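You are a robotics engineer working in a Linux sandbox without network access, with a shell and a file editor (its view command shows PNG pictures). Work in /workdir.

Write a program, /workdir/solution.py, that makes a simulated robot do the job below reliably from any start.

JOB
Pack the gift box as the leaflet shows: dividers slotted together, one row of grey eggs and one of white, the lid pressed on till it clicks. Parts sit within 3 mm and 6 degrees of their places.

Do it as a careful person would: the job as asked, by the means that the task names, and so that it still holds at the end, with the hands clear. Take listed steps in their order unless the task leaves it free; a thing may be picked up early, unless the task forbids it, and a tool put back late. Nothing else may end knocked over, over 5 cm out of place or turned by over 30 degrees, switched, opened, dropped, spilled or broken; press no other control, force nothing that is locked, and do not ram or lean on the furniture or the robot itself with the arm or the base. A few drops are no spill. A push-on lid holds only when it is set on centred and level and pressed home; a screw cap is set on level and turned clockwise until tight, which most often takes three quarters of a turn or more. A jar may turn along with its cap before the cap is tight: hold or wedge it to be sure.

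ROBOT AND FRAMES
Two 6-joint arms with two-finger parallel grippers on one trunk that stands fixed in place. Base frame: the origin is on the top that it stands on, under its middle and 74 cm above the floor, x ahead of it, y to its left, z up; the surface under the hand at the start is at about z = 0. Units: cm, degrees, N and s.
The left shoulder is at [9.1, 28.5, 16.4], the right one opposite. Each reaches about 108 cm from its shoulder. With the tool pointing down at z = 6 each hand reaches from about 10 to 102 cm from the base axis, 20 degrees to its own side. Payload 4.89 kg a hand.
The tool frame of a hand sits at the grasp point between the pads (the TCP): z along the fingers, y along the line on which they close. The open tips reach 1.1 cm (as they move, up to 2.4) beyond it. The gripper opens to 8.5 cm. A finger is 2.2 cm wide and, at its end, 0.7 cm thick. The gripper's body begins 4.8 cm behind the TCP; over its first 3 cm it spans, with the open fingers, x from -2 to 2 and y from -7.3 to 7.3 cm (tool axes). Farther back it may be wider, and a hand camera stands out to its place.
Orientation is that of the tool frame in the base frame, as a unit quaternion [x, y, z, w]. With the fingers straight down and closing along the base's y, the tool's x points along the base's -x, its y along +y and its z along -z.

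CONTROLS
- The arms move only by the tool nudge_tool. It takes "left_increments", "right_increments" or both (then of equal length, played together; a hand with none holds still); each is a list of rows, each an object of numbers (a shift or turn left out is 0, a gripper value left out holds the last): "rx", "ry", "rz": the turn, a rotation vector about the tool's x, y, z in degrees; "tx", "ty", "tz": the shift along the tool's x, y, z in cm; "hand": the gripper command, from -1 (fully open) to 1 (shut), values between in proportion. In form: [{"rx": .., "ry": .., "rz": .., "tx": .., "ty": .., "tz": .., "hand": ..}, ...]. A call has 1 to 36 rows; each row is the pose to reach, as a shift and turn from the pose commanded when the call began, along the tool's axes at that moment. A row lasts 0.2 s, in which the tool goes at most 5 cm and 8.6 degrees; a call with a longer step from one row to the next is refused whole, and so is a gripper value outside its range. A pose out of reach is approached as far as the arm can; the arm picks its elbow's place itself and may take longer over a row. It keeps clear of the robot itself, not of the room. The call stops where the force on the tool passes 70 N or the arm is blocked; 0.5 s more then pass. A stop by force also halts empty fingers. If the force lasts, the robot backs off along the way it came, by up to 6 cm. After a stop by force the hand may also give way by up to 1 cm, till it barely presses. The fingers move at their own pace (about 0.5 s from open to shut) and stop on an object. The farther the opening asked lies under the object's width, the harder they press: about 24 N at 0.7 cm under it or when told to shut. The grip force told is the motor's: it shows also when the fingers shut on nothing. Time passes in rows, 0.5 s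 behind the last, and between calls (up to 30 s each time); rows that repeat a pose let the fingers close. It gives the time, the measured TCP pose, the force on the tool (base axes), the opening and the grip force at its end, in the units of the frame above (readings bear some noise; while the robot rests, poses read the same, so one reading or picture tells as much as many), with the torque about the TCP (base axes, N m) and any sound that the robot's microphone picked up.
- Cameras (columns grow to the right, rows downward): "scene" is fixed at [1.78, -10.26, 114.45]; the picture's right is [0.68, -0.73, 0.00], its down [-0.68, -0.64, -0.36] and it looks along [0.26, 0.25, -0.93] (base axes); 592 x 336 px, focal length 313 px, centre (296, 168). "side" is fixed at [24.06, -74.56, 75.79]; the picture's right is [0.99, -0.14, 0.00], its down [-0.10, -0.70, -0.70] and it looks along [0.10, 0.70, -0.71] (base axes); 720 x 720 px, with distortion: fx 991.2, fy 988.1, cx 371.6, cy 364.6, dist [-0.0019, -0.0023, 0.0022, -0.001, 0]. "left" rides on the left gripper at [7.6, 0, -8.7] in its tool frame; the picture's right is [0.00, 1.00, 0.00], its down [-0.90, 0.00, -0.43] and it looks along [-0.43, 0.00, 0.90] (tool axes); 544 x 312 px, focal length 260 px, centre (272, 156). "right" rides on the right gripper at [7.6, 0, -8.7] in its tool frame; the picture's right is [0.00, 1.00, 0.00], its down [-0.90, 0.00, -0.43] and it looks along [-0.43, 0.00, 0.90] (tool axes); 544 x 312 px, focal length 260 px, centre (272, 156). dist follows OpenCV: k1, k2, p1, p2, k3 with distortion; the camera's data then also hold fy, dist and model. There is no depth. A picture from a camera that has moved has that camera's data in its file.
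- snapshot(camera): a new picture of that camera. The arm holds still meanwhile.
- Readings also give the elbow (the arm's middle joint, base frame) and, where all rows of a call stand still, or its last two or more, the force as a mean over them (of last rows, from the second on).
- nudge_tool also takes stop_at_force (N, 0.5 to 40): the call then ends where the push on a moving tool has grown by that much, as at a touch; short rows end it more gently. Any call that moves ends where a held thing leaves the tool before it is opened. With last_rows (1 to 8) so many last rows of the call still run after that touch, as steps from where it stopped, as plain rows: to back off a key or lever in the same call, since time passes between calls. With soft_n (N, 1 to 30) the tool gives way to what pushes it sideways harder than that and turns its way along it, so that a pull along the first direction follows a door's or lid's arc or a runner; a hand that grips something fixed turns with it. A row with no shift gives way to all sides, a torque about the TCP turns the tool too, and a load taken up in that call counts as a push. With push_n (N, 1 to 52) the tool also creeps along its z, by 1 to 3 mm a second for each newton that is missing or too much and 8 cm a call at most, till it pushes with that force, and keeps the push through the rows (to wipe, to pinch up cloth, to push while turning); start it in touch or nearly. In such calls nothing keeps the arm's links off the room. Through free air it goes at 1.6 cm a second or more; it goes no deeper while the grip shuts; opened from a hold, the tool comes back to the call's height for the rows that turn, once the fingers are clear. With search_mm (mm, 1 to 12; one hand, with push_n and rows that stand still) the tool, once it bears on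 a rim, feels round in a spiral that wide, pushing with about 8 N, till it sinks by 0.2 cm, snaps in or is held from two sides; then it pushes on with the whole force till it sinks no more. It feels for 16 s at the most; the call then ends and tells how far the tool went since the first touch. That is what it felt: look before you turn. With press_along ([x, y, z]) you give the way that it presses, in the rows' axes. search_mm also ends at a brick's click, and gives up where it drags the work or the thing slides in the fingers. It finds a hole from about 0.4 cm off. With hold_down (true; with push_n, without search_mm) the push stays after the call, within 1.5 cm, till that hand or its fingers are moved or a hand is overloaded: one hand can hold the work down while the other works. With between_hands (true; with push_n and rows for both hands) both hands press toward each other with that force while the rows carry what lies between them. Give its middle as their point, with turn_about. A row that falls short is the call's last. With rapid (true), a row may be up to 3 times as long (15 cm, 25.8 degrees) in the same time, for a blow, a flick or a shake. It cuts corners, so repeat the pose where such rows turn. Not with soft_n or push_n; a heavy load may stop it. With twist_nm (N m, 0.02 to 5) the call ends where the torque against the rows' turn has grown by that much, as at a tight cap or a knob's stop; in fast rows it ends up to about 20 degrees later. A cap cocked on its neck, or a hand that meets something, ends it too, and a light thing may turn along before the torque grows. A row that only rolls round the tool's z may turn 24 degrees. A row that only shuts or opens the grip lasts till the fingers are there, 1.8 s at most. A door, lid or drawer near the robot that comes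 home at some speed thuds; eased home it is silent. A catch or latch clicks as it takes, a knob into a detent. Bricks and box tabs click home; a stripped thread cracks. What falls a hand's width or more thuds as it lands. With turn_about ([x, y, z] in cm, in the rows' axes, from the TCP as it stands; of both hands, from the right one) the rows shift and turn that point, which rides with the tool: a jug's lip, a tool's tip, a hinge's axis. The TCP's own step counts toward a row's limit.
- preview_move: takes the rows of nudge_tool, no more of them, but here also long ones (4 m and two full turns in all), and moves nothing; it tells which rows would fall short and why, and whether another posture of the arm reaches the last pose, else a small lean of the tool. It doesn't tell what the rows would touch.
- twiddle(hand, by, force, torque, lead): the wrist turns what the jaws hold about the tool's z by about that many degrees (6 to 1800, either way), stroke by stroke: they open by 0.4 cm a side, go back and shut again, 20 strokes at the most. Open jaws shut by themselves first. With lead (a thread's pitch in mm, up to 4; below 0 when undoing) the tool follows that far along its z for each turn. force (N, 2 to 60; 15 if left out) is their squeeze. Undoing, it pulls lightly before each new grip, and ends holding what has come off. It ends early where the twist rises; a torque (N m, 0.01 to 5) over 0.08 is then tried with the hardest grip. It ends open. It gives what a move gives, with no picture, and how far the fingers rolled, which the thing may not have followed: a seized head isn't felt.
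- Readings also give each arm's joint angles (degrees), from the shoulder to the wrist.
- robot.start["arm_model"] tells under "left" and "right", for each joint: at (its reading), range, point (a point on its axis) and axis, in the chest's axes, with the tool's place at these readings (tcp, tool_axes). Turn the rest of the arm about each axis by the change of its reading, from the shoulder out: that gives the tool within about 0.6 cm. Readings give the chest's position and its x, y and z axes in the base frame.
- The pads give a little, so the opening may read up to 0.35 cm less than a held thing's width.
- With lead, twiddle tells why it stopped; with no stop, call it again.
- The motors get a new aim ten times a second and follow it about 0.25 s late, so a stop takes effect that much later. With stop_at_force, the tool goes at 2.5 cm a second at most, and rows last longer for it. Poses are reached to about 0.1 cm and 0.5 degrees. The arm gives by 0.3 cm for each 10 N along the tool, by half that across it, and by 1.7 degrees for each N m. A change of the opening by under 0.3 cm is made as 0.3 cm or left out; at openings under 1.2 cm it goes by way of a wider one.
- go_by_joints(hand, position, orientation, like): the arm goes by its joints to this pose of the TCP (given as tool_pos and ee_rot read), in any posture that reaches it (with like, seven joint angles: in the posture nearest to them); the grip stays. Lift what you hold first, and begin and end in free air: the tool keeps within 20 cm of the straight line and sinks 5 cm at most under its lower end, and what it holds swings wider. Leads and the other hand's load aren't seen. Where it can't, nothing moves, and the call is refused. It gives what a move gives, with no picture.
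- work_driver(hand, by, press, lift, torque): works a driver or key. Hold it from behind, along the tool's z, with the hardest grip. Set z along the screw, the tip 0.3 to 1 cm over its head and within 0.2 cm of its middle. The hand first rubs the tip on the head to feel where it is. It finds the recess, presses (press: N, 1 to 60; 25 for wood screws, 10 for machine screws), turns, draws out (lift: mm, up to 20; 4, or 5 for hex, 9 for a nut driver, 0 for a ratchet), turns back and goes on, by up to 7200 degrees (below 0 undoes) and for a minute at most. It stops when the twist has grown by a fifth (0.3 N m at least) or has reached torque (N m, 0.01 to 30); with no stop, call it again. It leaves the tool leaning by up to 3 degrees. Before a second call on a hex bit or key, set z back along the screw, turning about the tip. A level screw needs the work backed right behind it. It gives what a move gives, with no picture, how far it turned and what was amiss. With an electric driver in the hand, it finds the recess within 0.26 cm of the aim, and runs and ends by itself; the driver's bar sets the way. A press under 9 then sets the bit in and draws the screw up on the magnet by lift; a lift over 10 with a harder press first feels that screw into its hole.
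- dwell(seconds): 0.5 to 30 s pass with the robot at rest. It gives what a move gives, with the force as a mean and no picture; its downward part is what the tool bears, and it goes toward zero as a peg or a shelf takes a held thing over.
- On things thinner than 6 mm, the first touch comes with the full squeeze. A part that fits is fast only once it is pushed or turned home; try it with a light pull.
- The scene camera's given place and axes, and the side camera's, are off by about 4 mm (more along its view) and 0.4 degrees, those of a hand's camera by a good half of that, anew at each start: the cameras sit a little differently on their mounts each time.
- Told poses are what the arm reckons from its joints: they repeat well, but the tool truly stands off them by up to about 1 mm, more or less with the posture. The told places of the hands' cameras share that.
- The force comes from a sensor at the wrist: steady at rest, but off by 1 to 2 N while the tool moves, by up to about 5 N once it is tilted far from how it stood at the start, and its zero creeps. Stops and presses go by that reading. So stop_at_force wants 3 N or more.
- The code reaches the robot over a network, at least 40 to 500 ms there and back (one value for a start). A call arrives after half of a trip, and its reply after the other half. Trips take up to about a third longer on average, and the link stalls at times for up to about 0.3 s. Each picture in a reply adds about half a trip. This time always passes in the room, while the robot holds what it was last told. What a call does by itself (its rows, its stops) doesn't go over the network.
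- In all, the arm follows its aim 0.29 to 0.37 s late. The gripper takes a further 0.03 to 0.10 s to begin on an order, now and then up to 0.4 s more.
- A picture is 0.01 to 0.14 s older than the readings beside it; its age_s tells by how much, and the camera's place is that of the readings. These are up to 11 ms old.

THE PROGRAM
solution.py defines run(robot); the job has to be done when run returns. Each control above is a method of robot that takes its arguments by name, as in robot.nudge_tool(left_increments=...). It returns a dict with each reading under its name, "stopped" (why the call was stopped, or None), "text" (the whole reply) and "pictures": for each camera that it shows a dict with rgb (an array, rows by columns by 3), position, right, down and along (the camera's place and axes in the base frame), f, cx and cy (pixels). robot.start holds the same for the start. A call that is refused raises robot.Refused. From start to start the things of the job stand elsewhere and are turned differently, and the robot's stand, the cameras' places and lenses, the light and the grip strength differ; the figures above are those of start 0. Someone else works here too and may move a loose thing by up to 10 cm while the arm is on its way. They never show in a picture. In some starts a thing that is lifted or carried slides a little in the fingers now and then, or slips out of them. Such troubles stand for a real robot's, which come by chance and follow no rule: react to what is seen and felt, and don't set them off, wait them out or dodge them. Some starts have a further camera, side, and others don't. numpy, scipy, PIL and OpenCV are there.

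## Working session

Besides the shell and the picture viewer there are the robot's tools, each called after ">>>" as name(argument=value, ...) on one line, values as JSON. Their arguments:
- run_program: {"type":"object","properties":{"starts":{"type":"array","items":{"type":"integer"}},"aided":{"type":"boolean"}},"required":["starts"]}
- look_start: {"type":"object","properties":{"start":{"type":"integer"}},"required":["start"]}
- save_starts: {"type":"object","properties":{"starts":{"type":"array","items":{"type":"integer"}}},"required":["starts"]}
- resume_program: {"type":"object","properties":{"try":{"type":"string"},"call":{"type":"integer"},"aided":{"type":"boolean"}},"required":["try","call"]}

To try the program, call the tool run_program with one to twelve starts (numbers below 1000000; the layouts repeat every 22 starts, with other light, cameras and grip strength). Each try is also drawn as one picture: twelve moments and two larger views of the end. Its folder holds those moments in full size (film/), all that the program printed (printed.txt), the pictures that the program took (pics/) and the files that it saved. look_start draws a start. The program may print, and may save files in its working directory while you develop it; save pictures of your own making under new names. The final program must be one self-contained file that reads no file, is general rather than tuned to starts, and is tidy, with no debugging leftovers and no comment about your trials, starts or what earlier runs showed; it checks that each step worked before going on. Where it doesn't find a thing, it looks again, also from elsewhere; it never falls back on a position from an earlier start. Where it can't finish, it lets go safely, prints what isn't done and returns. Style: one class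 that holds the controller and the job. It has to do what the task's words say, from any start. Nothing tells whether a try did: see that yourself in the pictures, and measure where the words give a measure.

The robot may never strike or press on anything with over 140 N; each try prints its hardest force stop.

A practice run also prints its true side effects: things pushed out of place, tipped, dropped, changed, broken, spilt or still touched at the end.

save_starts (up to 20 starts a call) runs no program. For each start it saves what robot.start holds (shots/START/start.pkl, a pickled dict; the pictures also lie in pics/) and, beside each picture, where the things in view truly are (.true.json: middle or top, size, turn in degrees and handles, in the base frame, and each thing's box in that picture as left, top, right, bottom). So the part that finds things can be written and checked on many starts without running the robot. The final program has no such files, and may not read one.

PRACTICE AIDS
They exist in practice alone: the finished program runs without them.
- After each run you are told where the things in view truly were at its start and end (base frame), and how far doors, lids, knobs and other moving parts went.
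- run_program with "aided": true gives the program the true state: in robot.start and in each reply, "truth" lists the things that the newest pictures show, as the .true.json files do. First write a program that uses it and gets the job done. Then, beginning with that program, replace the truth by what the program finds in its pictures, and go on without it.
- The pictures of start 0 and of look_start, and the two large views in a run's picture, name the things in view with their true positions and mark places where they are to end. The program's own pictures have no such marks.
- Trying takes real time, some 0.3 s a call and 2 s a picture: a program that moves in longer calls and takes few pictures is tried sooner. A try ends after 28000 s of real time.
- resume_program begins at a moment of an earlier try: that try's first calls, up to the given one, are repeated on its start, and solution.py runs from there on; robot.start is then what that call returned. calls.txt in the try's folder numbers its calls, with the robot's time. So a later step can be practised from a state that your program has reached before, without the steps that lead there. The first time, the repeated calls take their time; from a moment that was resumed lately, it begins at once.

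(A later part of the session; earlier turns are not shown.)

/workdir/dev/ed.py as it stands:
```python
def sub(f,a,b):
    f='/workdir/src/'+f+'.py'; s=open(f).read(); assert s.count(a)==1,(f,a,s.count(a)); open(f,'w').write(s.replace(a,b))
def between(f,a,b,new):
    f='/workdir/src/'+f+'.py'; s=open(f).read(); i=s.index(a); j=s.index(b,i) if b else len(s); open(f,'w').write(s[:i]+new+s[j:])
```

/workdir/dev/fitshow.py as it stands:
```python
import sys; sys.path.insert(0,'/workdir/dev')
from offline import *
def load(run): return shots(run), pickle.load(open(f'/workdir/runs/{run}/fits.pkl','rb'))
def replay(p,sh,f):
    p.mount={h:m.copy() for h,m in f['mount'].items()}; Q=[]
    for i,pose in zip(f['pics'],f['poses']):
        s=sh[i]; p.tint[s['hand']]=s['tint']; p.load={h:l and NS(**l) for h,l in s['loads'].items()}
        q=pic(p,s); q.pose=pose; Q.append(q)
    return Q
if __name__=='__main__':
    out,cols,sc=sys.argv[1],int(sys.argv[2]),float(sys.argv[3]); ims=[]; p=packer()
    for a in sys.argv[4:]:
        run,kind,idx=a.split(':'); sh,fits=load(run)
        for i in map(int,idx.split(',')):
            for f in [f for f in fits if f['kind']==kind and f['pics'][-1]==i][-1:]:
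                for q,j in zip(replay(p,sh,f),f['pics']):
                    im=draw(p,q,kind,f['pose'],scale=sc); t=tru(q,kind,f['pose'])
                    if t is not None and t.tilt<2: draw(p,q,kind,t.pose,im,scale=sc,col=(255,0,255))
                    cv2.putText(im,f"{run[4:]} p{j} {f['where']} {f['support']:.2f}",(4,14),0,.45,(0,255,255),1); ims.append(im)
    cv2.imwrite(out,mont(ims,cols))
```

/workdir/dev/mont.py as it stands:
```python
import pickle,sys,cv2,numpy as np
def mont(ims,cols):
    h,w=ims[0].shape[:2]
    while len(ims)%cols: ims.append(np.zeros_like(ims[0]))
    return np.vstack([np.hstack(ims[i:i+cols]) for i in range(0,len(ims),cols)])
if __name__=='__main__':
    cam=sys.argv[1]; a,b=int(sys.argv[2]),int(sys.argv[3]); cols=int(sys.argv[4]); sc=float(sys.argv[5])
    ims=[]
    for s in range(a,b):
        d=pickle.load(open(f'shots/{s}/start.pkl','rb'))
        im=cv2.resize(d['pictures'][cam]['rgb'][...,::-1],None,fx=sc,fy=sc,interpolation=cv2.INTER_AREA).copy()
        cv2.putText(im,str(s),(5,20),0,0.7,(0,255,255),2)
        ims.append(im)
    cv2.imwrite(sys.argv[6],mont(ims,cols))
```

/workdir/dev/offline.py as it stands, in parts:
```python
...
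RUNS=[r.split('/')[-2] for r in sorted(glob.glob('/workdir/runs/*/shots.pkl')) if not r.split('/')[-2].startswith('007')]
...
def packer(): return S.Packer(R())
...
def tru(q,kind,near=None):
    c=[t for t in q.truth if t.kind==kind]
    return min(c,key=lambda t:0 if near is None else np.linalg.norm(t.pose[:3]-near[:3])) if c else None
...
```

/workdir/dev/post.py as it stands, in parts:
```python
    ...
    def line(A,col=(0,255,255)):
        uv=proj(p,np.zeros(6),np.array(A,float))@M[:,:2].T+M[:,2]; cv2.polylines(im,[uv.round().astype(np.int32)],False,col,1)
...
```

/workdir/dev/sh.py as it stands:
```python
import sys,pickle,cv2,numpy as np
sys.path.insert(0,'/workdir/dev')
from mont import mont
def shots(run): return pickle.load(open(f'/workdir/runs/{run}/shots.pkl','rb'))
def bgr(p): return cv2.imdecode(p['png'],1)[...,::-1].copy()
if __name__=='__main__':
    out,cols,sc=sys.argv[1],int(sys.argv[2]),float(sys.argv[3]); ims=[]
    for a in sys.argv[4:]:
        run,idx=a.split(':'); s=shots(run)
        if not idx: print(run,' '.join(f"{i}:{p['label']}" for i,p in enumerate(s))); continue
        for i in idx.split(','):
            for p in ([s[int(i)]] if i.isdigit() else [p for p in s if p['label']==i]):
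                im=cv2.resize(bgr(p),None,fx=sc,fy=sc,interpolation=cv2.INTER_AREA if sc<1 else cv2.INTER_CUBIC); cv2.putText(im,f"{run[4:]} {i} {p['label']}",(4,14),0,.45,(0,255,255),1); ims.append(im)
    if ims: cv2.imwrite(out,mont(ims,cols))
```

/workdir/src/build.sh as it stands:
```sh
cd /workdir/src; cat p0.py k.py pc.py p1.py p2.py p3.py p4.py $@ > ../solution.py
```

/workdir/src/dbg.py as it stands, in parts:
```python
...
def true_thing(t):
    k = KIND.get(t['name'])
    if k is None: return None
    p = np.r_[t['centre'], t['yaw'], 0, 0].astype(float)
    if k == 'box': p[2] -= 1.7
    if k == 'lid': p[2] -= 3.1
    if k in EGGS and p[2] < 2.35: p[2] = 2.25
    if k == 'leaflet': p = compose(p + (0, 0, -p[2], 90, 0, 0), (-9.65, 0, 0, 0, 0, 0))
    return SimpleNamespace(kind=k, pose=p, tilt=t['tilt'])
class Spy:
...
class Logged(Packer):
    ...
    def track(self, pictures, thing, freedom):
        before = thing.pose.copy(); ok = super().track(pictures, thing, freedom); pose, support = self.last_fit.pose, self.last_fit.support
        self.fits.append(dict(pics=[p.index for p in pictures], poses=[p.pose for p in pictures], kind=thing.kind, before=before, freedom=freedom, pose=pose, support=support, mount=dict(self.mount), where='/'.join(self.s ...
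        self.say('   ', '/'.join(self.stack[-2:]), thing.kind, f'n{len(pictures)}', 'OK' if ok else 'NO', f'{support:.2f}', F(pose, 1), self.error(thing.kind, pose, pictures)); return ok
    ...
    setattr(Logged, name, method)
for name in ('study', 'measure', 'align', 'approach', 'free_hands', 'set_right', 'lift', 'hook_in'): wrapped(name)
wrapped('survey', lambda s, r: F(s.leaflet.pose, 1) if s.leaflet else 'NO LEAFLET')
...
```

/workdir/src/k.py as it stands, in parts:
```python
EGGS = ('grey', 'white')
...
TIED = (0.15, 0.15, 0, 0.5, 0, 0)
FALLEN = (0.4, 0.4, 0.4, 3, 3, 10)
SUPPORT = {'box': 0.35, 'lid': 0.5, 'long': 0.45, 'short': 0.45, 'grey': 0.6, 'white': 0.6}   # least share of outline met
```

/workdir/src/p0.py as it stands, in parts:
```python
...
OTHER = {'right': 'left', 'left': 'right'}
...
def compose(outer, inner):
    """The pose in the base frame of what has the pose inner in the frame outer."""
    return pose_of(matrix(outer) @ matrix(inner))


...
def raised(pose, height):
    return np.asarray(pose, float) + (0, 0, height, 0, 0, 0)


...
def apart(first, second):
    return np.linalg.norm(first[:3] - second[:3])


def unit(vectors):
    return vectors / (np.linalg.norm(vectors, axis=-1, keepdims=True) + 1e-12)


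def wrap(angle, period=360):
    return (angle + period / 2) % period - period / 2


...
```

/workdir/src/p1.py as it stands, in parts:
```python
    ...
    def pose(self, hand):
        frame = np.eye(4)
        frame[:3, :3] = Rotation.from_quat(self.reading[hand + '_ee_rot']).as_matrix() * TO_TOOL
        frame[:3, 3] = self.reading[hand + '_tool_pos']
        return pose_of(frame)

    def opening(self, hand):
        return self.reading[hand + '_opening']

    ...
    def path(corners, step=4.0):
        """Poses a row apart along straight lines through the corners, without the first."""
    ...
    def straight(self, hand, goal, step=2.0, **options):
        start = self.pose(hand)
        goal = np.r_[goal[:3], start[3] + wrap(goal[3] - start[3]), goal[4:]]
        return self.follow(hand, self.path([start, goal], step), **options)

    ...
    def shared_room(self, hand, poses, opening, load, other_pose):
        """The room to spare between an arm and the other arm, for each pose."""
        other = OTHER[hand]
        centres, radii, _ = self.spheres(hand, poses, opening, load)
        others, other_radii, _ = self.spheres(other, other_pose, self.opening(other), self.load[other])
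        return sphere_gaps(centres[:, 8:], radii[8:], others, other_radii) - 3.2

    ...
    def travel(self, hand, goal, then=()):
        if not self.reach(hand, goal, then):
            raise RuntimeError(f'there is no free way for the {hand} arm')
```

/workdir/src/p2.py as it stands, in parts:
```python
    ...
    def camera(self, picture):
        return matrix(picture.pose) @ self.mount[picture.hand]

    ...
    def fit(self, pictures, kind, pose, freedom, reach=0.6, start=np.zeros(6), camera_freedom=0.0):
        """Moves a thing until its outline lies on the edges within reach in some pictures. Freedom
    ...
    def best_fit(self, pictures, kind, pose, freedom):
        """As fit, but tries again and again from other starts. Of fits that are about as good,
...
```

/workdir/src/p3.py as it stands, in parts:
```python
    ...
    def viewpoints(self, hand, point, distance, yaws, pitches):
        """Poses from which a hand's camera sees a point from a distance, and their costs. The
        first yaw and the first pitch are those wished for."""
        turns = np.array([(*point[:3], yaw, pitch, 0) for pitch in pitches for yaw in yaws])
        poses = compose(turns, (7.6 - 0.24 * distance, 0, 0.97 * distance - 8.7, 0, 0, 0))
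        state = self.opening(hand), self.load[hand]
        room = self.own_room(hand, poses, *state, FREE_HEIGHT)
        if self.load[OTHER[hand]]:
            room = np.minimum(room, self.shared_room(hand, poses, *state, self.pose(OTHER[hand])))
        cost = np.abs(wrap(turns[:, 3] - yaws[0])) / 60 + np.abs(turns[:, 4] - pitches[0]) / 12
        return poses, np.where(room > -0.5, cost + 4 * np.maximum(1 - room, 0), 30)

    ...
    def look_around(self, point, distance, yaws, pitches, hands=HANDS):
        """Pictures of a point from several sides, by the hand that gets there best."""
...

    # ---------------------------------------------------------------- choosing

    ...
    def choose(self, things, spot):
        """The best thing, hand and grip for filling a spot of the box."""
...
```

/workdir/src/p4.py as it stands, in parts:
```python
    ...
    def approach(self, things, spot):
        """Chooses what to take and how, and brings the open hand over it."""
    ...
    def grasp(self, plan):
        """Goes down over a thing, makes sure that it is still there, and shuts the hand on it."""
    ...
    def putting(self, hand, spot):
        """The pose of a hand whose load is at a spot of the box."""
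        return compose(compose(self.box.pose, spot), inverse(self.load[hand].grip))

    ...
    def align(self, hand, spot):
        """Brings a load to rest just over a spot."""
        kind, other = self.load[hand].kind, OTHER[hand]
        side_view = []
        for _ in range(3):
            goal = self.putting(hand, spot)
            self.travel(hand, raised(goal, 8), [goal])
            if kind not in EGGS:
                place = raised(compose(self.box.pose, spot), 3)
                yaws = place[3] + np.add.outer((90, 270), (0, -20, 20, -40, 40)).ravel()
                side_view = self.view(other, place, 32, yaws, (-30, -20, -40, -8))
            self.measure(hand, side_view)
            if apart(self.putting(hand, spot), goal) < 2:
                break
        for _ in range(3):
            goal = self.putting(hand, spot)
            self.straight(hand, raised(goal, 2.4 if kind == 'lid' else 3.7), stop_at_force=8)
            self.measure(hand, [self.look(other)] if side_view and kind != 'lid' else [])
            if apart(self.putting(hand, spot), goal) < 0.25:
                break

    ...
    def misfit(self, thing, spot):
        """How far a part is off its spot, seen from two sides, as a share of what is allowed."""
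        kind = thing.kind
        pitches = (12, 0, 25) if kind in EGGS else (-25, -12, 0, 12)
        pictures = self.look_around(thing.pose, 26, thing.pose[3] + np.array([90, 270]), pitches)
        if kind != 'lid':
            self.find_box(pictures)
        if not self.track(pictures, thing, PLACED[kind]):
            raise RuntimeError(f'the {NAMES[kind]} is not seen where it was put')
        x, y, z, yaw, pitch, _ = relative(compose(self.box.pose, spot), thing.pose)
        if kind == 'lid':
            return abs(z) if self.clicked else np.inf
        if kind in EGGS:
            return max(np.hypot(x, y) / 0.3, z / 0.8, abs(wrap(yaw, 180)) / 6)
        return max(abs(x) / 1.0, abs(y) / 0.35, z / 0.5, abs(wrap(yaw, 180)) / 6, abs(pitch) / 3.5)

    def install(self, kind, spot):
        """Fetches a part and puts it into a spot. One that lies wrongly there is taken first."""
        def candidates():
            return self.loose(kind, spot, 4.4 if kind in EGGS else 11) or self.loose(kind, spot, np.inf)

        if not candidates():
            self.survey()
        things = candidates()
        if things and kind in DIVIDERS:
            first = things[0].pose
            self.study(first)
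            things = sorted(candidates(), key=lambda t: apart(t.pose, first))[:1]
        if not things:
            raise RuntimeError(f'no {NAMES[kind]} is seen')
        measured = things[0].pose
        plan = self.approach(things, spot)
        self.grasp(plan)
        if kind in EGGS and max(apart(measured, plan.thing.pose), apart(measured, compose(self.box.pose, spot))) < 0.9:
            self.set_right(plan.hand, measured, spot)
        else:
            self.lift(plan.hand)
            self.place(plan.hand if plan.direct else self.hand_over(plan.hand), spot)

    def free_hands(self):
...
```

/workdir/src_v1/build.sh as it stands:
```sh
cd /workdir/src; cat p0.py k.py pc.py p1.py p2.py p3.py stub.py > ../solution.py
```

View /tmp/e14.png

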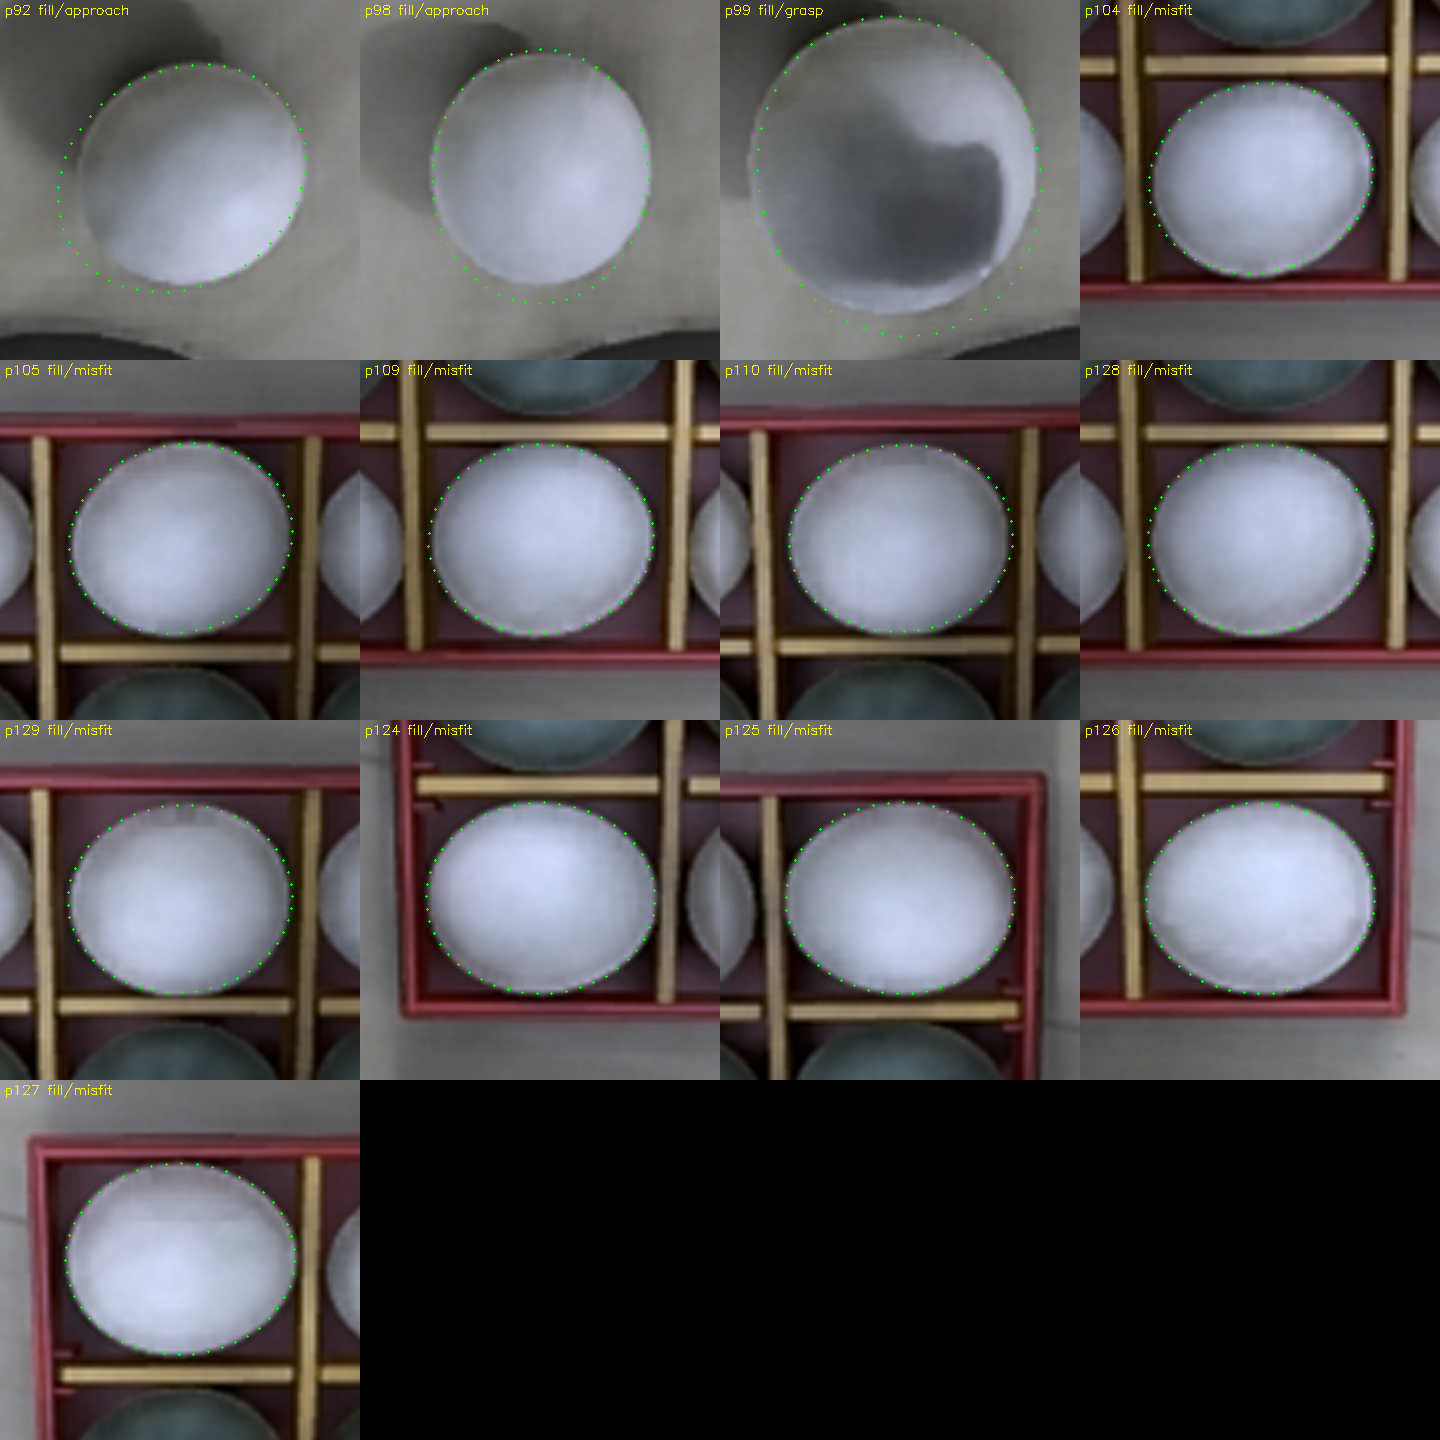

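```bash
cd /workdir; python3 - <<'E'
import sys; sys.path.insert(0,'dev')
from offline import *
import glob
for run in sorted(r.split('/')[-2] for r in glob.glob('runs/0[01]*/shots.pkl')):
    try: sh=shots(run)
    except Exception as e: continue
    S_=set()
    for s in sh:
        for t in s['reading'].get('truth') or []:
            if 'duck' in t['name'] and t['tilt']: S_.add((t['name'][0],t['tilt'],t['centre'][2], tuple(t['size']), tuple(t['foot_top_z'])))
    last=[t['tilt'] for t in sh[-1]['reading'].get('truth') or [] if 'duck' in t['name']]
    print(run,last,[(a,b,c) for a,b,c,_,_ in sorted(S_)])
    if run=='014_start14': print(sorted(S_)); print([t for t in sh[-1]['reading']['truth'] if 'duck' in t['name']][:1])
E
python3 - <<'E'
import json,glob
for s in (0,1,10,13,14,2):
    seen={}
    for f in glob.glob(f'/workdir/shots/{s}/**/*.true.json',recursive=True):
        d=json.load(open(f))
        for t in d:
            if 'duck' in t['name'] and (t['tilt'] or s==0): seen[(t['name'],tuple(t['centre']))]=t
    print(s,list(seen.values())[0])
E
```

```text
007_start0 [0, 0, 0, 0, 0, 0] []
007_start1 [120, 0, 0, 0, 0, 0] [('g', 120, 2.3)]
007_start17 [0, 0, 0, 0, 5, 0] [('w', 5, 2.7)]
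007_start7 [0, 0, 0, 0, 0, 0] []
008_start0 [0, 0, 0, 0, 0, 0] [('g', 1, 3.8), ('g', 1, 9.5), ('g', 1, 9.7), ('w', 1, 2.3), ('w', 1, 3.7), ('w', 1, 3.7), ('w', 1, 4.0), ('w', 1, 6.2), ('w', 1, 6.3), ('w', 1, 9.6), ('w', 1, 9.6), ('w', 1, 10.0), ('w', 1, 10.2)]
009_start1 [120, 0, 0, 0, 0, 0] [('g', 1, 3.8), ('g', 1, 3.9), ('g', 1, 9.7), ('g', 2, 2.3), ('g', 2, 6.3), ('g', 2, 10.2), ('g', 118, 2.3), ('g', 118, 9.6), ('g', 118, 10.2), ('g', 119, 3.8), ('g', 119, 6.3), ('g', 120, 2.3), ('g', 120, 2.7), ('w', 1, 2.3), ('w', 1, 3.8), ('w', 1, 6.3), ('w', 1, 9.7), ('w', 1, 9.8), ('w', 2, 2.3), ('w', 2, 3.8), ('w', 2, 6.2), ('w', 2, 9.7), ('w', 2, 10.2)]
009_start11 [0, 0, 0, 0, 0, 0] [('g', 1, 2.3), ('g', 1, 3.7), ('g', 1, 6.3), ('g', 1, 10.2), ('w', 1, 2.3), ('w', 1, 3.7), ('w', 1, 3.8), ('w', 1, 6.3), ('w', 1, 6.4), ('w', 1, 9.6), ('w', 1, 10.2)]
009_start17 [0, 0, 0, 0, 0, 0] [('g', 1, 2.3), ('g', 1, 2.3), ('g', 1, 3.8), ('g', 1, 4.2), ('g', 1, 6.2), ('g', 1, 6.3), ('g', 1, 9.1), ('g', 1, 9.6), ('g', 1, 9.8), ('g', 1, 10.2), ('g', 2, 2.3), ('g', 2, 3.8), ('g', 2, 9.6), ('g', 2, 10.2), ('w', 1, 2.3), ('w', 1, 3.7), ('w', 1, 3.9), ('w', 1, 6.3), ('w', 1, 9.7), ('w', 1, 9.7), ('w', 1, 10.2), ('w', 2, 2.3), ('w', 2, 6.3), ('w', 2, 10.2), ('w', 5, 2.7), ('w', 5, 3.7), ('w', 5, 6.3), ('w', 5, 9.6), ('w', 5, 10.6)]
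009_start3 [0, 90, 0, 0, 0, 0] [('g', 1, 2.3), ('g', 1, 3.7), ('g', 1, 9.6), ('g', 1, 9.7), ('g', 1, 10.2), ('g', 1, 10.2), ('g', 90, 2.3), ('g', 90, 2.7), ('g', 91, 2.3), ('g', 91, 3.8), ('g', 91, 6.3), ('g', 91, 9.7), ('g', 91, 10.2), ('w', 1, 2.3), ('w', 1, 2.3), ('w', 1, 3.8), ('w', 1, 6.3), ('w', 1, 6.3), ('w', 1, 9.6), ('w', 1, 9.7), ('w', 1, 9.7), ('w', 1, 10.2), ('w', 1, 10.3), ('w', 2, 3.8), ('w', 2, 6.3)]
009_start4 [0, 0, 0, 0, 0, 0] [('g', 1, 2.3), ('g', 1, 5.1), ('g', 1, 6.1), ('g', 1, 6.2), ('g', 1, 6.3), ('g', 1, 9.6), ('g', 1, 9.7), ('g', 1, 10.2), ('w', 1, 2.3), ('w', 1, 4.0), ('w', 1, 5.1), ('w', 1, 5.1), ('w', 1, 6.3), ('w', 1, 9.6), ('w', 1, 10.2), ('w', 1, 10.2)]
009_start5 [0, 0, 0, 0, 0, 0] [('g', 1, 2.3), ('g', 1, 3.8), ('g', 1, 3.8), ('g', 1, 6.3), ('g', 1, 9.3), ('g', 1, 9.6), ('g', 1, 10.2), ('g', 1, 10.3), ('w', 1, 2.3), ('w', 1, 2.3), ('w', 1, 3.8), ('w', 1, 6.2), ('w', 1, 9.4), ('w', 1, 9.6), ('w', 1, 10.2)]
009_start7 [0, 0, 0, 0, 0, 0] [('g', 1, 2.3), ('g', 1, 3.8), ('g', 1, 3.9), ('g', 1, 10.2), ('w', 1, 2.3), ('w', 1, 3.9), ('w', 1, 6.2), ('w', 1, 9.7), ('w', 1, 10.2)]
009_start8 [0, 0, 0, 0, 0, 0] [('g', 1, 2.3), ('g', 1, 3.7), ('g', 1, 6.2), ('g', 1, 9.7), ('g', 1, 10.2), ('g', 4, 2.7), ('g', 4, 10.6), ('g', 5, 2.7), ('g', 5, 3.8), ('g', 5, 6.3), ('g', 5, 9.6), ('g', 5, 10.6), ('g', 7, 3.0), ('g', 7, 6.3), ('g', 7, 8.8), ('w', 1, 2.3), ('w', 1, 2.3), ('w', 1, 3.8), ('w', 1, 6.2), ('w', 1, 6.3), ('w', 1, 9.6), ('w', 1, 9.6), ('w', 1, 10.2), ('w', 2, 3.8), ('w', 2, 6.3), ('w', 2, 9.6)]
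010_start0 [0, 0, 0, 0, 0, 0] [('g', 1, 6.6), ('g', 1, 10.6), ('g', 2, 6.4), ('g', 3, 6.6)]
011_start0 [0, 0, 0, 0, 0, 0] [('g', 1, 6.4), ('g', 1, 6.5), ('g', 1, 10.5), ('w', 1, 6.3), ('w', 1, 6.4), ('w', 1, 10.6), ('w', 1, 10.7)]
011_start3 [0, 0, 0, 0, 0, 0] [('g', 1, 6.4), ('g', 1, 6.5), ('g', 1, 10.7), ('g', 1, 10.7), ('w', 1, 6.3), ('w', 1, 6.7), ('w', 1, 10.6), ('w', 1, 10.7)]
012_start1 [120, 0, 0, 0, 0, 0] [('g', 1, 6.6), ('g', 120, 2.3), ('g', 120, 2.7), ('g', 120, 10.9), ('g', 121, 6.5), ('w', 1, 10.7), ('w', 1, 10.8)]
012_start11 [0, 0, 0, 0, 0, 0] [('g', 1, 6.2), ('g', 1, 6.4), ('g', 1, 6.9), ('g', 1, 10.5), ('g', 1, 10.6), ('w', 1, 6.3), ('w', 1, 6.4), ('w', 1, 10.5), ('w', 1, 10.6)]
012_start5 [0, 0, 0, 0, 0, 0] [('g', 1, 6.3), ('g', 1, 6.4), ('g', 1, 6.5), ('g', 1, 10.6), ('g', 1, 10.8), ('w', 1, 6.4), ('w', 1, 6.5), ('w', 1, 10.6), ('w', 1, 10.7), ('w', 1, 11.2), ('w', 2, 6.6), ('w', 2, 10.7)]
012_start8 [0, 0, 0, 0, 0, 0] [('g', 4, 2.7), ('g', 4, 6.2), ('g', 4, 6.3), ('g', 4, 9.9), ('g', 4, 10.4), ('g', 4, 10.5), ('g', 5, 2.7), ('w', 1, 6.3), ('w', 1, 6.4), ('w', 1, 10.7)]
013_start10 [0, 115, 0, 0, 0, 0] [('g', 114, 2.7), ('g', 115, 2.3), ('g', 115, 2.7), ('g', 115, 6.7), ('g', 115, 10.6), ('w', 1, 6.3), ('w', 1, 6.4), ('w', 1, 10.6), ('w', 1, 10.6), ('w', 1, 10.7)]
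013_start2 [0, 0, 0, 0, 0, 0] [('g', 1, 6.3), ('g', 1, 6.5), ('g', 1, 10.6), ('g', 1, 10.7), ('g', 3, 6.7), ('g', 3, 10.8), ('g', 4, 2.7), ('w', 1, 6.3)]
013_start4 [0, 0, 0, 0, 0, 0] [('g', 1, 6.5), ('g', 1, 10.8), ('g', 2, 6.4), ('g', 2, 10.7), ('w', 1, 6.4), ('w', 1, 10.6)]
013_start6 [0, 0, 0, 0, 0, 0] [('g', 1, 6.5), ('g', 5, 2.7), ('g', 5, 6.5), ('g', 5, 10.8), ('w', 1, 6.4), ('w', 1, 6.5), ('w', 1, 10.7), ('w', 1, 10.8), ('w', 1, 10.9)]
013_start7 [0, 0, 0, 0, 0, 0] [('g', 1, 6.3), ('w', 1, 6.3), ('w', 1, 6.6), ('w', 1, 10.6)]
013_start9 [0, 0, 0, 0, 0, 0] [('g', 1, 6.3), ('g', 1, 10.5), ('w', 2, 6.3), ('w', 2, 10.6)]
014_start12 [0, 0, 0, 0, 0, 0] []
014_start13 [0, 0, 0, 0, 150, 0] [('g', 1, 6.5), ('w', 1, 6.3), ('w', 150, 2.3), ('w', 150, 2.7), ('w', 150, 6.3), ('w', 150, 10.6)]
014_start14 [0, 0, 0, 31, 0, 0] [('g', 1, 6.5), ('g', 1, 10.9), ('w', 1, 6.4), ('w', 1, 10.7), ('w', 31, 2.3), ('w', 31, 2.7), ('w', 31, 6.5), ('w', 31, 6.8), ('w', 31, 10.5)]
[('g', 1, 6.5, (5.5, 4.5, 4.5), (4.2, 8.7)), ('g', 1, 10.9, (5.5, 4.5, 4.5), (8.6, 13.2)), ('w', 1, 6.4, (5.5, 4.5, 4.5), (4.1, 8.7)), ('w', 1, 10.7, (5.5, 4.5, 4.5), (8.4, 13.0)), ('w', 31, 2.3, (5.5, 4.5, 4.5), (-1.1, 5.6)), ('w', 31, 2.7, (5.5, 4.5, 4.5), (-0.7, 6.0)), ('w', 31, 6.5, (5.5, 4.5, 4.5), (3.1, 9.9)), ('w', 31, 6.8, (5.5, 4.5, 4.5), (3.4, 10.2)), ('w', 31, 10.5, (5.5, 4.5, 4.5), (7.1, 13.9))]
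[{'name': 'grey duck egg', 'centre': [33.7, -4.4, 2.7], 'size': [5.5, 4.5, 4.5], 'yaw': -77.0, 'tilt': 0, 'foot_top_z': [0.4, 4.9]}]
014_start15 [0, 0, 0, 0, 0, 0] [('g', 1, 6.5), ('g', 1, 10.7), ('w', 1, 10.7)]
014_start16 [0, 0, 0, 0, 0, 0] [('g', 1, 6.3), ('g', 1, 6.7), ('g', 1, 10.7), ('g', 1, 10.8), ('w', 1, 6.4), ('w', 1, 6.5), ('w', 1, 10.8), ('w', 1, 10.8)]Traceback (most recent call last):
  File "<stdin>", line 7, in <module>
TypeError: string indices must be integers, not 'str'
```

```bash
cd /workdir; cat > dev/lean.py <<'E'
import sys; sys.path.insert(0,'/workdir/dev')
from fitshow import *
out=[]
for run in sys.argv[2:]:
    p=packer(); sh,fits=load(run)
    for f in fits:
        if f['kind'] not in S.EGGS: continue
        Q=replay(p,sh,f); t=tru(Q[0],f['kind'],f['pose'])
        if t is None or S.apart(t.pose,f['pose'])>1.5: continue
        r=[p.best_fit(Q,f['kind'],S.compose(f['pose'],(0,0,0,0,l,0))*(1,1,0,1,1,1)+(0,0,f['before'][2],0,0,0),f['freedom']) for l in (0,31,-31)]
        out.append(dict(run=run,pic=f['pics'][-1],kind=f['kind'],where=f['where'],tilt=t.tilt,sup=[x.support for x in r],pose=[x.pose for x in r],true=t.pose,move=[x.move for x in r]))
pickle.dump(out,open(sys.argv[1],'wb'))
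E
(python3 dev/lean.py /tmp/l1.pkl 013_start10 014_start14 014_start13 014_start15 012_start5 &  python3 dev/lean.py /tmp/l2.pkl 014_start16 013_start2 013_start4 013_start6 013_start7; wait)
python3 - <<'E'
import pickle,numpy as np
np.set_printoptions(precision=2,suppress=True,linewidth=200)
D=pickle.load(open('/tmp/l1.pkl','rb'))+pickle.load(open('/tmp/l2.pkl','rb'))
for d in D:
    if d['tilt'] in (31,114,115): print(d['run'],d['pic'],d['where'],np.array(d['sup']),'yaw',np.round([p[3] for p in d['pose']]),d['true'][3],'dz',np.array([p[2]-d['true'][2] for p in d['pose']]))
for kind in ('grey','white'):
  for w in sorted({d['where'] for d in D}):
    L=[d for d in D if d['where']==w and d['kind']==kind and d['tilt'] not in (31,114,115)]
    if L:
        g=np.array([max(d['sup'][1:])-d['sup'][0] for d in L]); print(kind,w,len(L),'level support',np.percentile([d['sup'][0] for d in L],[5,50]),'gain of lean',np.percentile(g,[5,50,90,100]))
E
```

```text
013_start10 60 fill/approach [0.98 1.   0.73] yaw [-72. -71. -74.] 111.0 dz [ 0.03 -0.12  0.15]
013_start10 61 fill/grasp [0.79 1.   0.68] yaw [-72. -72. -70.] 111.0 dz [-0.02 -0.15 -0.03]
013_start10 62 fill/grasp [0.69 0.85 0.73] yaw [-67. -66. -62.] 111.0 dz [ 0.08  0.   -0.26]
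013_start10 63 align/measure [0.9  1.   0.95] yaw [ 0. -6. -5.] -179.0 dz [-0.03  0.02 -1.02]
013_start10 64 align/measure [0.83 0.8  0.77] yaw [ 2. 11. -0.] -172.0 dz [-0.28 -0.13 -0.7 ]
013_start10 66 fill/misfit [0.86 0.83 0.88] yaw [10. 12. 11.] -171.0 dz [0.   0.25 0.26]
013_start10 67 fill/approach [0.9  0.97 0.74] yaw [ 9.  9. 12.] -171.0 dz [ 0.31  0.26 -0.02]
013_start10 68 fill/grasp [0.87 0.91 0.73] yaw [ 6. 10. 13.] -171.0 dz [0.19 0.21 0.33]
013_start10 69 fill/grasp [0.76 0.76 0.7 ] yaw [ 2. 11.  7.] -171.0 dz [-0.11  0.06  0.11]
013_start10 71 fill/misfit [0.9  0.84 0.83] yaw [3. 7. 6.] -175.0 dz [-0.02  0.29  0.29]
013_start10 103 fill/misfit [0.85 0.89 0.88] yaw [-177. -176. -176.] -176.0 dz [-0.13  0.32  0.29]
014_start14 92 fill/approach [0.73 0.75 0.98] yaw [-101. -128.  -83.] 96.0 dz [0.16 0.11 0.15]
014_start14 93 fill/approach [0.78 0.7  1.  ] yaw [-84. -69. -84.] 96.0 dz [0.18 0.1  0.14]
014_start14 97 fill/approach [0.71 0.61 1.  ] yaw [-80. -98. -83.] 96.0 dz [ 0.03 -0.07  0.15]
014_start14 98 fill/approach [0.64 0.7  1.  ] yaw [ -84. -101.  -84.] 96.0 dz [ 0.04 -0.05  0.13]
014_start14 99 fill/grasp [0.71 0.93 0.94] yaw [-70.  98. -82.] 96.0 dz [0.   0.11 0.09]
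014_start14 100 fill/grasp [0.79 0.64 0.98] yaw [-76. -66. -84.] 96.0 dz [0.24 0.2  0.03]
014_start14 101 align/measure [0.76 0.64 0.82] yaw [-82. -69. -82.] 94.0 dz [-0.42 -0.77 -0.17]
014_start14 102 align/measure [0.77 0.63 1.  ] yaw [-82. -82. -78.] 97.0 dz [-0.3  -0.76  0.03]
014_start14 103 align/measure [0.81 0.69 0.94] yaw [-91. -91. -74.] 102.0 dz [ 0.07 -0.57 -0.02]
014_start14 105 fill/misfit [0.92 1.   1.  ] yaw [-66. -65. -65.] 115.0 dz [-0.31  0.28  0.3 ]
014_start14 106 fill/approach [0.94 0.79 0.96] yaw [-60. -45. -65.] 115.0 dz [ 0.1  -0.19  0.06]
014_start14 107 fill/grasp [0.98 0.88 0.98] yaw [-55. -48. -64.] 115.0 dz [0.26 0.31 0.13]
014_start14 108 fill/grasp [0.83 0.77 0.87] yaw [-53. -46. -66.] 115.0 dz [0.17 0.32 0.04]
014_start14 110 fill/misfit [0.91 1.   1.  ] yaw [-74. -75. -74.] 106.0 dz [-0.34  0.26  0.26]
014_start14 111 fill/approach [0.77 0.98 0.81] yaw [-65. -52. -70.] 106.0 dz [-0.45 -0.14  0.01]
014_start14 112 fill/grasp [0.71 0.81 0.94] yaw [-48. -40. -73.] 106.0 dz [-0.26 -0.32  0.06]
014_start14 117 fill/misfit [0.89 1.   1.  ] yaw [-73. -73. -74.] 106.0 dz [-0.34  0.18  0.2 ]
014_start14 129 fill/misfit [0.93 1.   0.97] yaw [106. 107. 106.] 106.0 dz [-0.35  0.21  0.18]
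014_start14 130 fill/approach [0.77 0.83 0.92] yaw [113. 114. 130.] 106.0 dz [-0.47 -0.22 -0.17]
014_start14 131 fill/grasp [0.69 0.77 0.81] yaw [115. 112. 141.] 106.0 dz [-0.72 -0.06 -0.31]
014_start14 136 fill/misfit [0.93 1.   1.  ] yaw [-73. -74. -74.] 106.0 dz [-0.45  0.26  0.22]
014_start14 137 fill/approach [1.   0.79 0.98] yaw [-83. -78. -74.] 106.0 dz [-0.03 -0.4   0.08]
014_start14 138 fill/grasp [0.86 0.75 0.91] yaw [-89. -99. -74.] 106.0 dz [-0.03 -0.08  0.11]
014_start14 139 fill/grasp [0.71 0.73 0.77] yaw [ -95. -103.  -77.] 106.0 dz [0.02 0.15 0.09]
014_start14 141 fill/misfit [0.85 1.   1.  ] yaw [-79. -78. -77.] 101.0 dz [-0.28  0.32  0.31]
grey align/measure 63 level support [0.76 0.87] gain of lean [-0.14 -0.02  0.12  0.21]
grey fill/approach 38 level support [0.82 0.95] gain of lean [-0.13 -0.02  0.02  0.06]
grey fill/grasp 72 level support [0.82 0.93] gain of lean [-0.23 -0.11 -0.04  0.06]
grey fill/misfit 65 level support [0.86 0.94] gain of lean [-0.19 -0.11 -0.01  0.06]
white align/measure 68 level support [0.68 0.89] gain of lean [-0.16  0.03  0.23  0.44]
white fill/approach 35 level support [0.94 1.  ] gain of lean [-0.1   0.    0.04  0.04]
white fill/grasp 70 level support [0.81 0.95] gain of lean [-0.25 -0.14  0.06  0.19]
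white fill/misfit 59 level support [0.94 1.  ] gain of lean [-0.19 -0.15 -0.1  -0.06]
```

```bash
cd /workdir; cat > dev/lean2.py <<'E'
import sys; sys.path.insert(0,'/workdir/dev')
from fitshow import *
out=[]
for run in sys.argv[2:]:
    p=packer(); sh,fits=load(run)
    for f in fits:
        if f['kind'] not in S.EGGS or 'misfit' not in f['where']: continue
        Q=replay(p,sh,f); t=tru(Q[0],f['kind'],f['pose'])
        if t is None or S.apart(t.pose,f['pose'])>1.5: continue
        r=[p.fit(Q,f['kind'],np.r_[f['pose'][:2],2.8,f['pose'][3:]],(.4,.4,.3,30,30,0),0.3,np.array([0,0,0,0,s,0.])) for s in (.7,-.7)]
        view=[np.degrees(np.arccos(S.unit(p.camera(q)[:3,3]-f['pose'][:3])[2])) for q in Q]
        out.append(dict(run=run,pic=f['pics'][-1],kind=f['kind'],where=f['where'],tilt=t.tilt,sup=[x.support for x in r],pose=[x.pose for x in r],true=t.pose,view=view))
pickle.dump(out,open(sys.argv[1],'wb'))
E
(python3 dev/lean2.py /tmp/l1.pkl 013_start10 014_start14 014_start13 014_start15 012_start5 012_start1 012_start8 013_start9 &  python3 dev/lean2.py /tmp/l2.pkl 014_start16 013_start2 013_start4 013_start6 013_start7 012_start11 011_start3 011_start0; wait)
python3 - <<'E'
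import pickle,numpy as np
np.set_printoptions(precision=2,suppress=True,linewidth=200)
D=pickle.load(open('/tmp/l1.pkl','rb'))+pickle.load(open('/tmp/l2.pkl','rb'))
for d in D:
    d['p']=np.abs([p[4] for p in d['pose']])
    if d['tilt'] in (31,114,115) or d['p'].max()>19: print(d['run'],d['pic'],d['kind'],d['tilt'],np.array(d['sup']),'pitch',np.round([p[4] for p in d['pose']]),'dz',np.array([p[2]-d['true'][2] for p in d['pose']]),np.round(d['view']))
for kind in ('grey','white'):
        L=[d for d in D if d['kind']==kind and d['tilt'] not in (31,114,115)]
        print(kind,len(L),np.percentile([d['p'].max() for d in L],[5,50,90,100]),np.percentile([d['view'][0] for d in L],[5,50,95]))
E
```

```text
013_start10 66 grey 114 [0.83 0.86] pitch [ 25. -26.] dz [0.1  0.13] [2. 1.]
013_start10 71 grey 115 [0.89 0.89] pitch [ 17. -11.] dz [0.07 0.05] [2. 1.]
013_start10 103 grey 115 [0.91 0.89] pitch [ 22. -24.] dz [0.14 0.15] [2. 2.]
014_start14 105 white 31 [1. 1.] pitch [ 31. -32.] dz [0.29 0.33] [2. 2.]
014_start14 110 white 31 [1. 1.] pitch [ 27. -29.] dz [0.09 0.19] [1. 2.]
014_start14 117 white 31 [1. 1.] pitch [ 28. -28.] dz [0.1 0.1] [2. 1.]
014_start14 129 white 31 [0.99 0.99] pitch [ 29. -28.] dz [0.15 0.1 ] [1. 2.]
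014_start14 136 white 31 [1. 1.] pitch [ 27. -29.] dz [0.1  0.18] [2. 1.]
014_start14 141 white 31 [1. 1.] pitch [ 30. -30.] dz [0.3  0.29] [2. 2.]
013_start9 94 grey 0 [0.96 0.96] pitch [  5. -23.] dz [0.14 0.12] [2. 2.]
grey 109 [ 1.29  6.33 13.18 23.2 ] [1.23 1.78 2.28]
white 96 [ 0.73  6.17 14.57 17.99] [1.3  1.75 2.54]
```

```bash
cd /workdir; cat > /tmp/sv.py <<'E'
import sys; sys.path.insert(0,'/workdir/dev')
from fitshow import *
for run in [r for r in RUNS if r[:3]>='011']:
    p=packer(); sh,fits=load(run); line=[]
    for s in sh:
        if s['label'].startswith('survey') : 
            t=[t for t in map(S.true_thing,s['reading']['truth']) if t and t.kind=='leaflet']
            if t: p.leaflet=t[0]
        if s['label']=='fill/align' and len(line)<7:
            p.reading=s['reading']; p.load={h:l and NS(**l) for h,l in s['loads'].items()}; h=s['hand']; o=S.OTHER[h]
            if not p.load[o]: continue
            held=p.held(o); st=p.opening(h),None
            now=min(p.shared_room(h,p.pose(h),*st,S.raised(p.pose(o),d))[0] for d in (0,-9))
            place=S.raised(held.pose,-5); yaws = place[3] + np.add.outer((90, 270), (0, -20, 20, -40, 40)).ravel()
            poses,cost=p.viewpoints(h,place,32,yaws,(-30,-20,-40,-8))
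            r=np.min([p.shared_room(h,poses,*st,S.raised(p.pose(o),d)) for d in (0,-9)],0)
            line.append(f"{held.kind[:2]} {now:.1f}/{((cost<30)&(r>1.5)).sum()}")
    print(run,*line,sep=' | ')
E
python3 /tmp/sv.py
```

```text
011_start0 | lo 1.6/7 | lo 2.5/7 | sh 2.1/9 | sh 1.6/9 | sh 1.8/7 | sh 2.3/7 | sh 2.6/7
011_start3 | lo 3.4/9 | lo 3.1/9 | sh 1.2/9 | sh 0.8/9 | sh 2.9/10 | sh 3.5/9 | li 1.1/5
012_start1 | lo 4.5/9 | lo 3.4/8 | sh 3.0/10 | sh 3.8/9 | sh 0.9/9 | sh -0.0/9 | li 3.8/5
012_start11 | lo -0.9/6 | lo -1.8/6 | sh 1.7/9 | sh 2.0/9 | sh 3.2/9 | sh 2.6/8 | li 1.3/6
012_start5 | lo 3.1/8 | lo 2.2/7 | sh 3.3/9 | sh 2.6/9 | sh 3.0/9 | sh 3.1/9 | li 2.8/3
012_start8 | lo 3.0/11 | lo 3.8/12 | sh 2.3/5 | sh 3.6/5 | sh 3.3/5 | sh 3.1/8 | sh 2.5/7
013_start10 | lo 3.1/7 | lo 2.9/6 | sh 3.0/10 | sh 3.5/9 | sh 1.6/8 | sh 1.5/6 | li 0.8/4
013_start2 | lo -1.3/7 | lo -1.8/6 | lo -3.0/4 | sh 1.7/9 | sh 1.8/9 | sh 1.8/9 | sh 1.9/9
013_start4 | lo 0.1/11 | lo -0.8/12 | sh 1.8/9 | sh 1.5/9 | sh 3.1/9 | sh 2.4/8 | li 0.9/6
013_start6 | lo 4.3/8 | lo 5.0/9 | sh 3.1/10 | sh 3.6/9 | sh 3.8/8 | sh 4.2/8 | li 2.0/9
013_start7 | lo 3.5/9 | lo 3.6/7 | sh 3.2/8 | sh 3.6/8 | sh 1.9/7 | sh 2.3/8 | li 0.9/4
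013_start9 | lo 4.5/9 | lo 4.2/8 | sh 2.7/9 | sh 3.0/8 | sh 3.2/7 | sh 3.4/6 | sh 4.0/5
014_start12 | lo 4.5/8 | lo 4.7/8 | lo 4.6/8 | lo 4.3/8 | sh -0.2/6 | sh -0.7/4 | sh -0.7/4
014_start13 | lo 3.0/12 | lo 3.2/11 | sh 3.1/7 | sh 3.4/6 | sh 2.0/9 | sh 1.6/7 | li 2.0/9
014_start14 | lo 2.9/11 | lo 3.6/11 | sh 3.0/8 | sh 3.0/8 | sh 3.3/9 | sh 2.3/7 | li 1.1/6
014_start15 | lo 3.0/11 | lo 3.4/11 | sh 1.8/9 | sh 2.3/8 | sh 3.0/9 | sh 2.5/9 | sh 2.3/9
014_start16 | lo 3.0/11 | lo 3.1/11 | sh 3.0/9 | sh 2.8/8 | sh 1.3/6 | sh 1.7/7 | sh 1.8/6
```

```bash
cd /workdir; cp -r src src_v13; python3 - <<'E'
import sys; sys.path.insert(0,'dev')
from ed import *
sub('p3','''        if self.load[OTHER[hand]]:
            room = np.minimum(room, self.shared_room(hand, poses, *state, self.pose(OTHER[hand])))
''','''        if self.load[OTHER[hand]]:
            for height in (0, -9):
                room[self.shared_room(hand, poses, *state, raised(self.pose(OTHER[hand]), height)) < 1.7] = -9
''')
sub('p3','''first yaw and the first pitch are those wished for."""''','''first yaw and the first pitch are those wished for. The other hand keeps room to lower a load."""''')
sub('p4','''            goal = self.putting(hand, spot)
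            self.straight(hand, raised(goal, 2.4''','''            goal = self.putting(hand, spot)
            if self.shared_room(hand, goal, self.opening(hand), self.load[hand], self.pose(other))[0] < 0.5:
                self.travel(hand, self.pose(hand), [goal])
            self.straight(hand, raised(goal, 2.4''')
sub('p3','''    # ---------------------------------------------------------------- choosing''','''    def find_slope(self, egg):
        """Looks at an egg aslant from two sides, as it can rest with one end up."""
        pictures = self.look_around(egg.pose, 24, egg.pose[3] + np.array([90, 270]), (-25, -12, -36, 0))
        if self.track(pictures, egg, SLOPING):
            egg.pose[4:] = egg.pose[4] * (abs(egg.pose[4]) > 16), 0

    # ---------------------------------------------------------------- choosing''')
sub('k','''FALLEN = ''','''SLOPING = (0.5, 0.5, 0.2, 60, 25, 0)
FALLEN = ''')
sub('p4','''        kind = thing.kind
        pitches =''','''        kind = thing.kind
        if kind in EGGS:
            self.find_slope(thing)
        pitches =''')
sub('p4','''z / 0.8, abs(wrap(yaw, 180)) / 6)''','''z / 0.8, abs(wrap(yaw, 180)) / 6, abs(pitch) / 6)''')
sub('p4','''        measured = things[0].pose
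        plan = self.approach(things, spot)
        self.grasp(plan)
        if kind in EGGS and max(apart(measured, plan.thing.pose), apart(measured, compose(self.box.pose, spot))) < 0.9:
''','''        measured = things[0].pose
        in_cell = kind in EGGS and apart(measured, compose(self.box.pose, spot)) < 0.9 and abs(measured[4]) < 6
        if kind in EGGS and not in_cell:
            things = [self.choose(things, spot).thing]
            self.find_slope(things[0])
        plan = self.approach(things, spot)
        self.grasp(plan)
        if in_cell and apart(measured, plan.thing.pose) < 0.9:
''')
sub('dbg',"for name in ('study',","for name in ('find_slope', 'study',")
sub('dbg',"return SimpleNamespace(kind=k, pose=p, tilt=t['tilt'])","return SimpleNamespace(kind=k, pose=p, tilt=t['tilt'])")
E
sh src/build.sh dbg.py; python3 -c "import solution"
```

```text
(no output)
```

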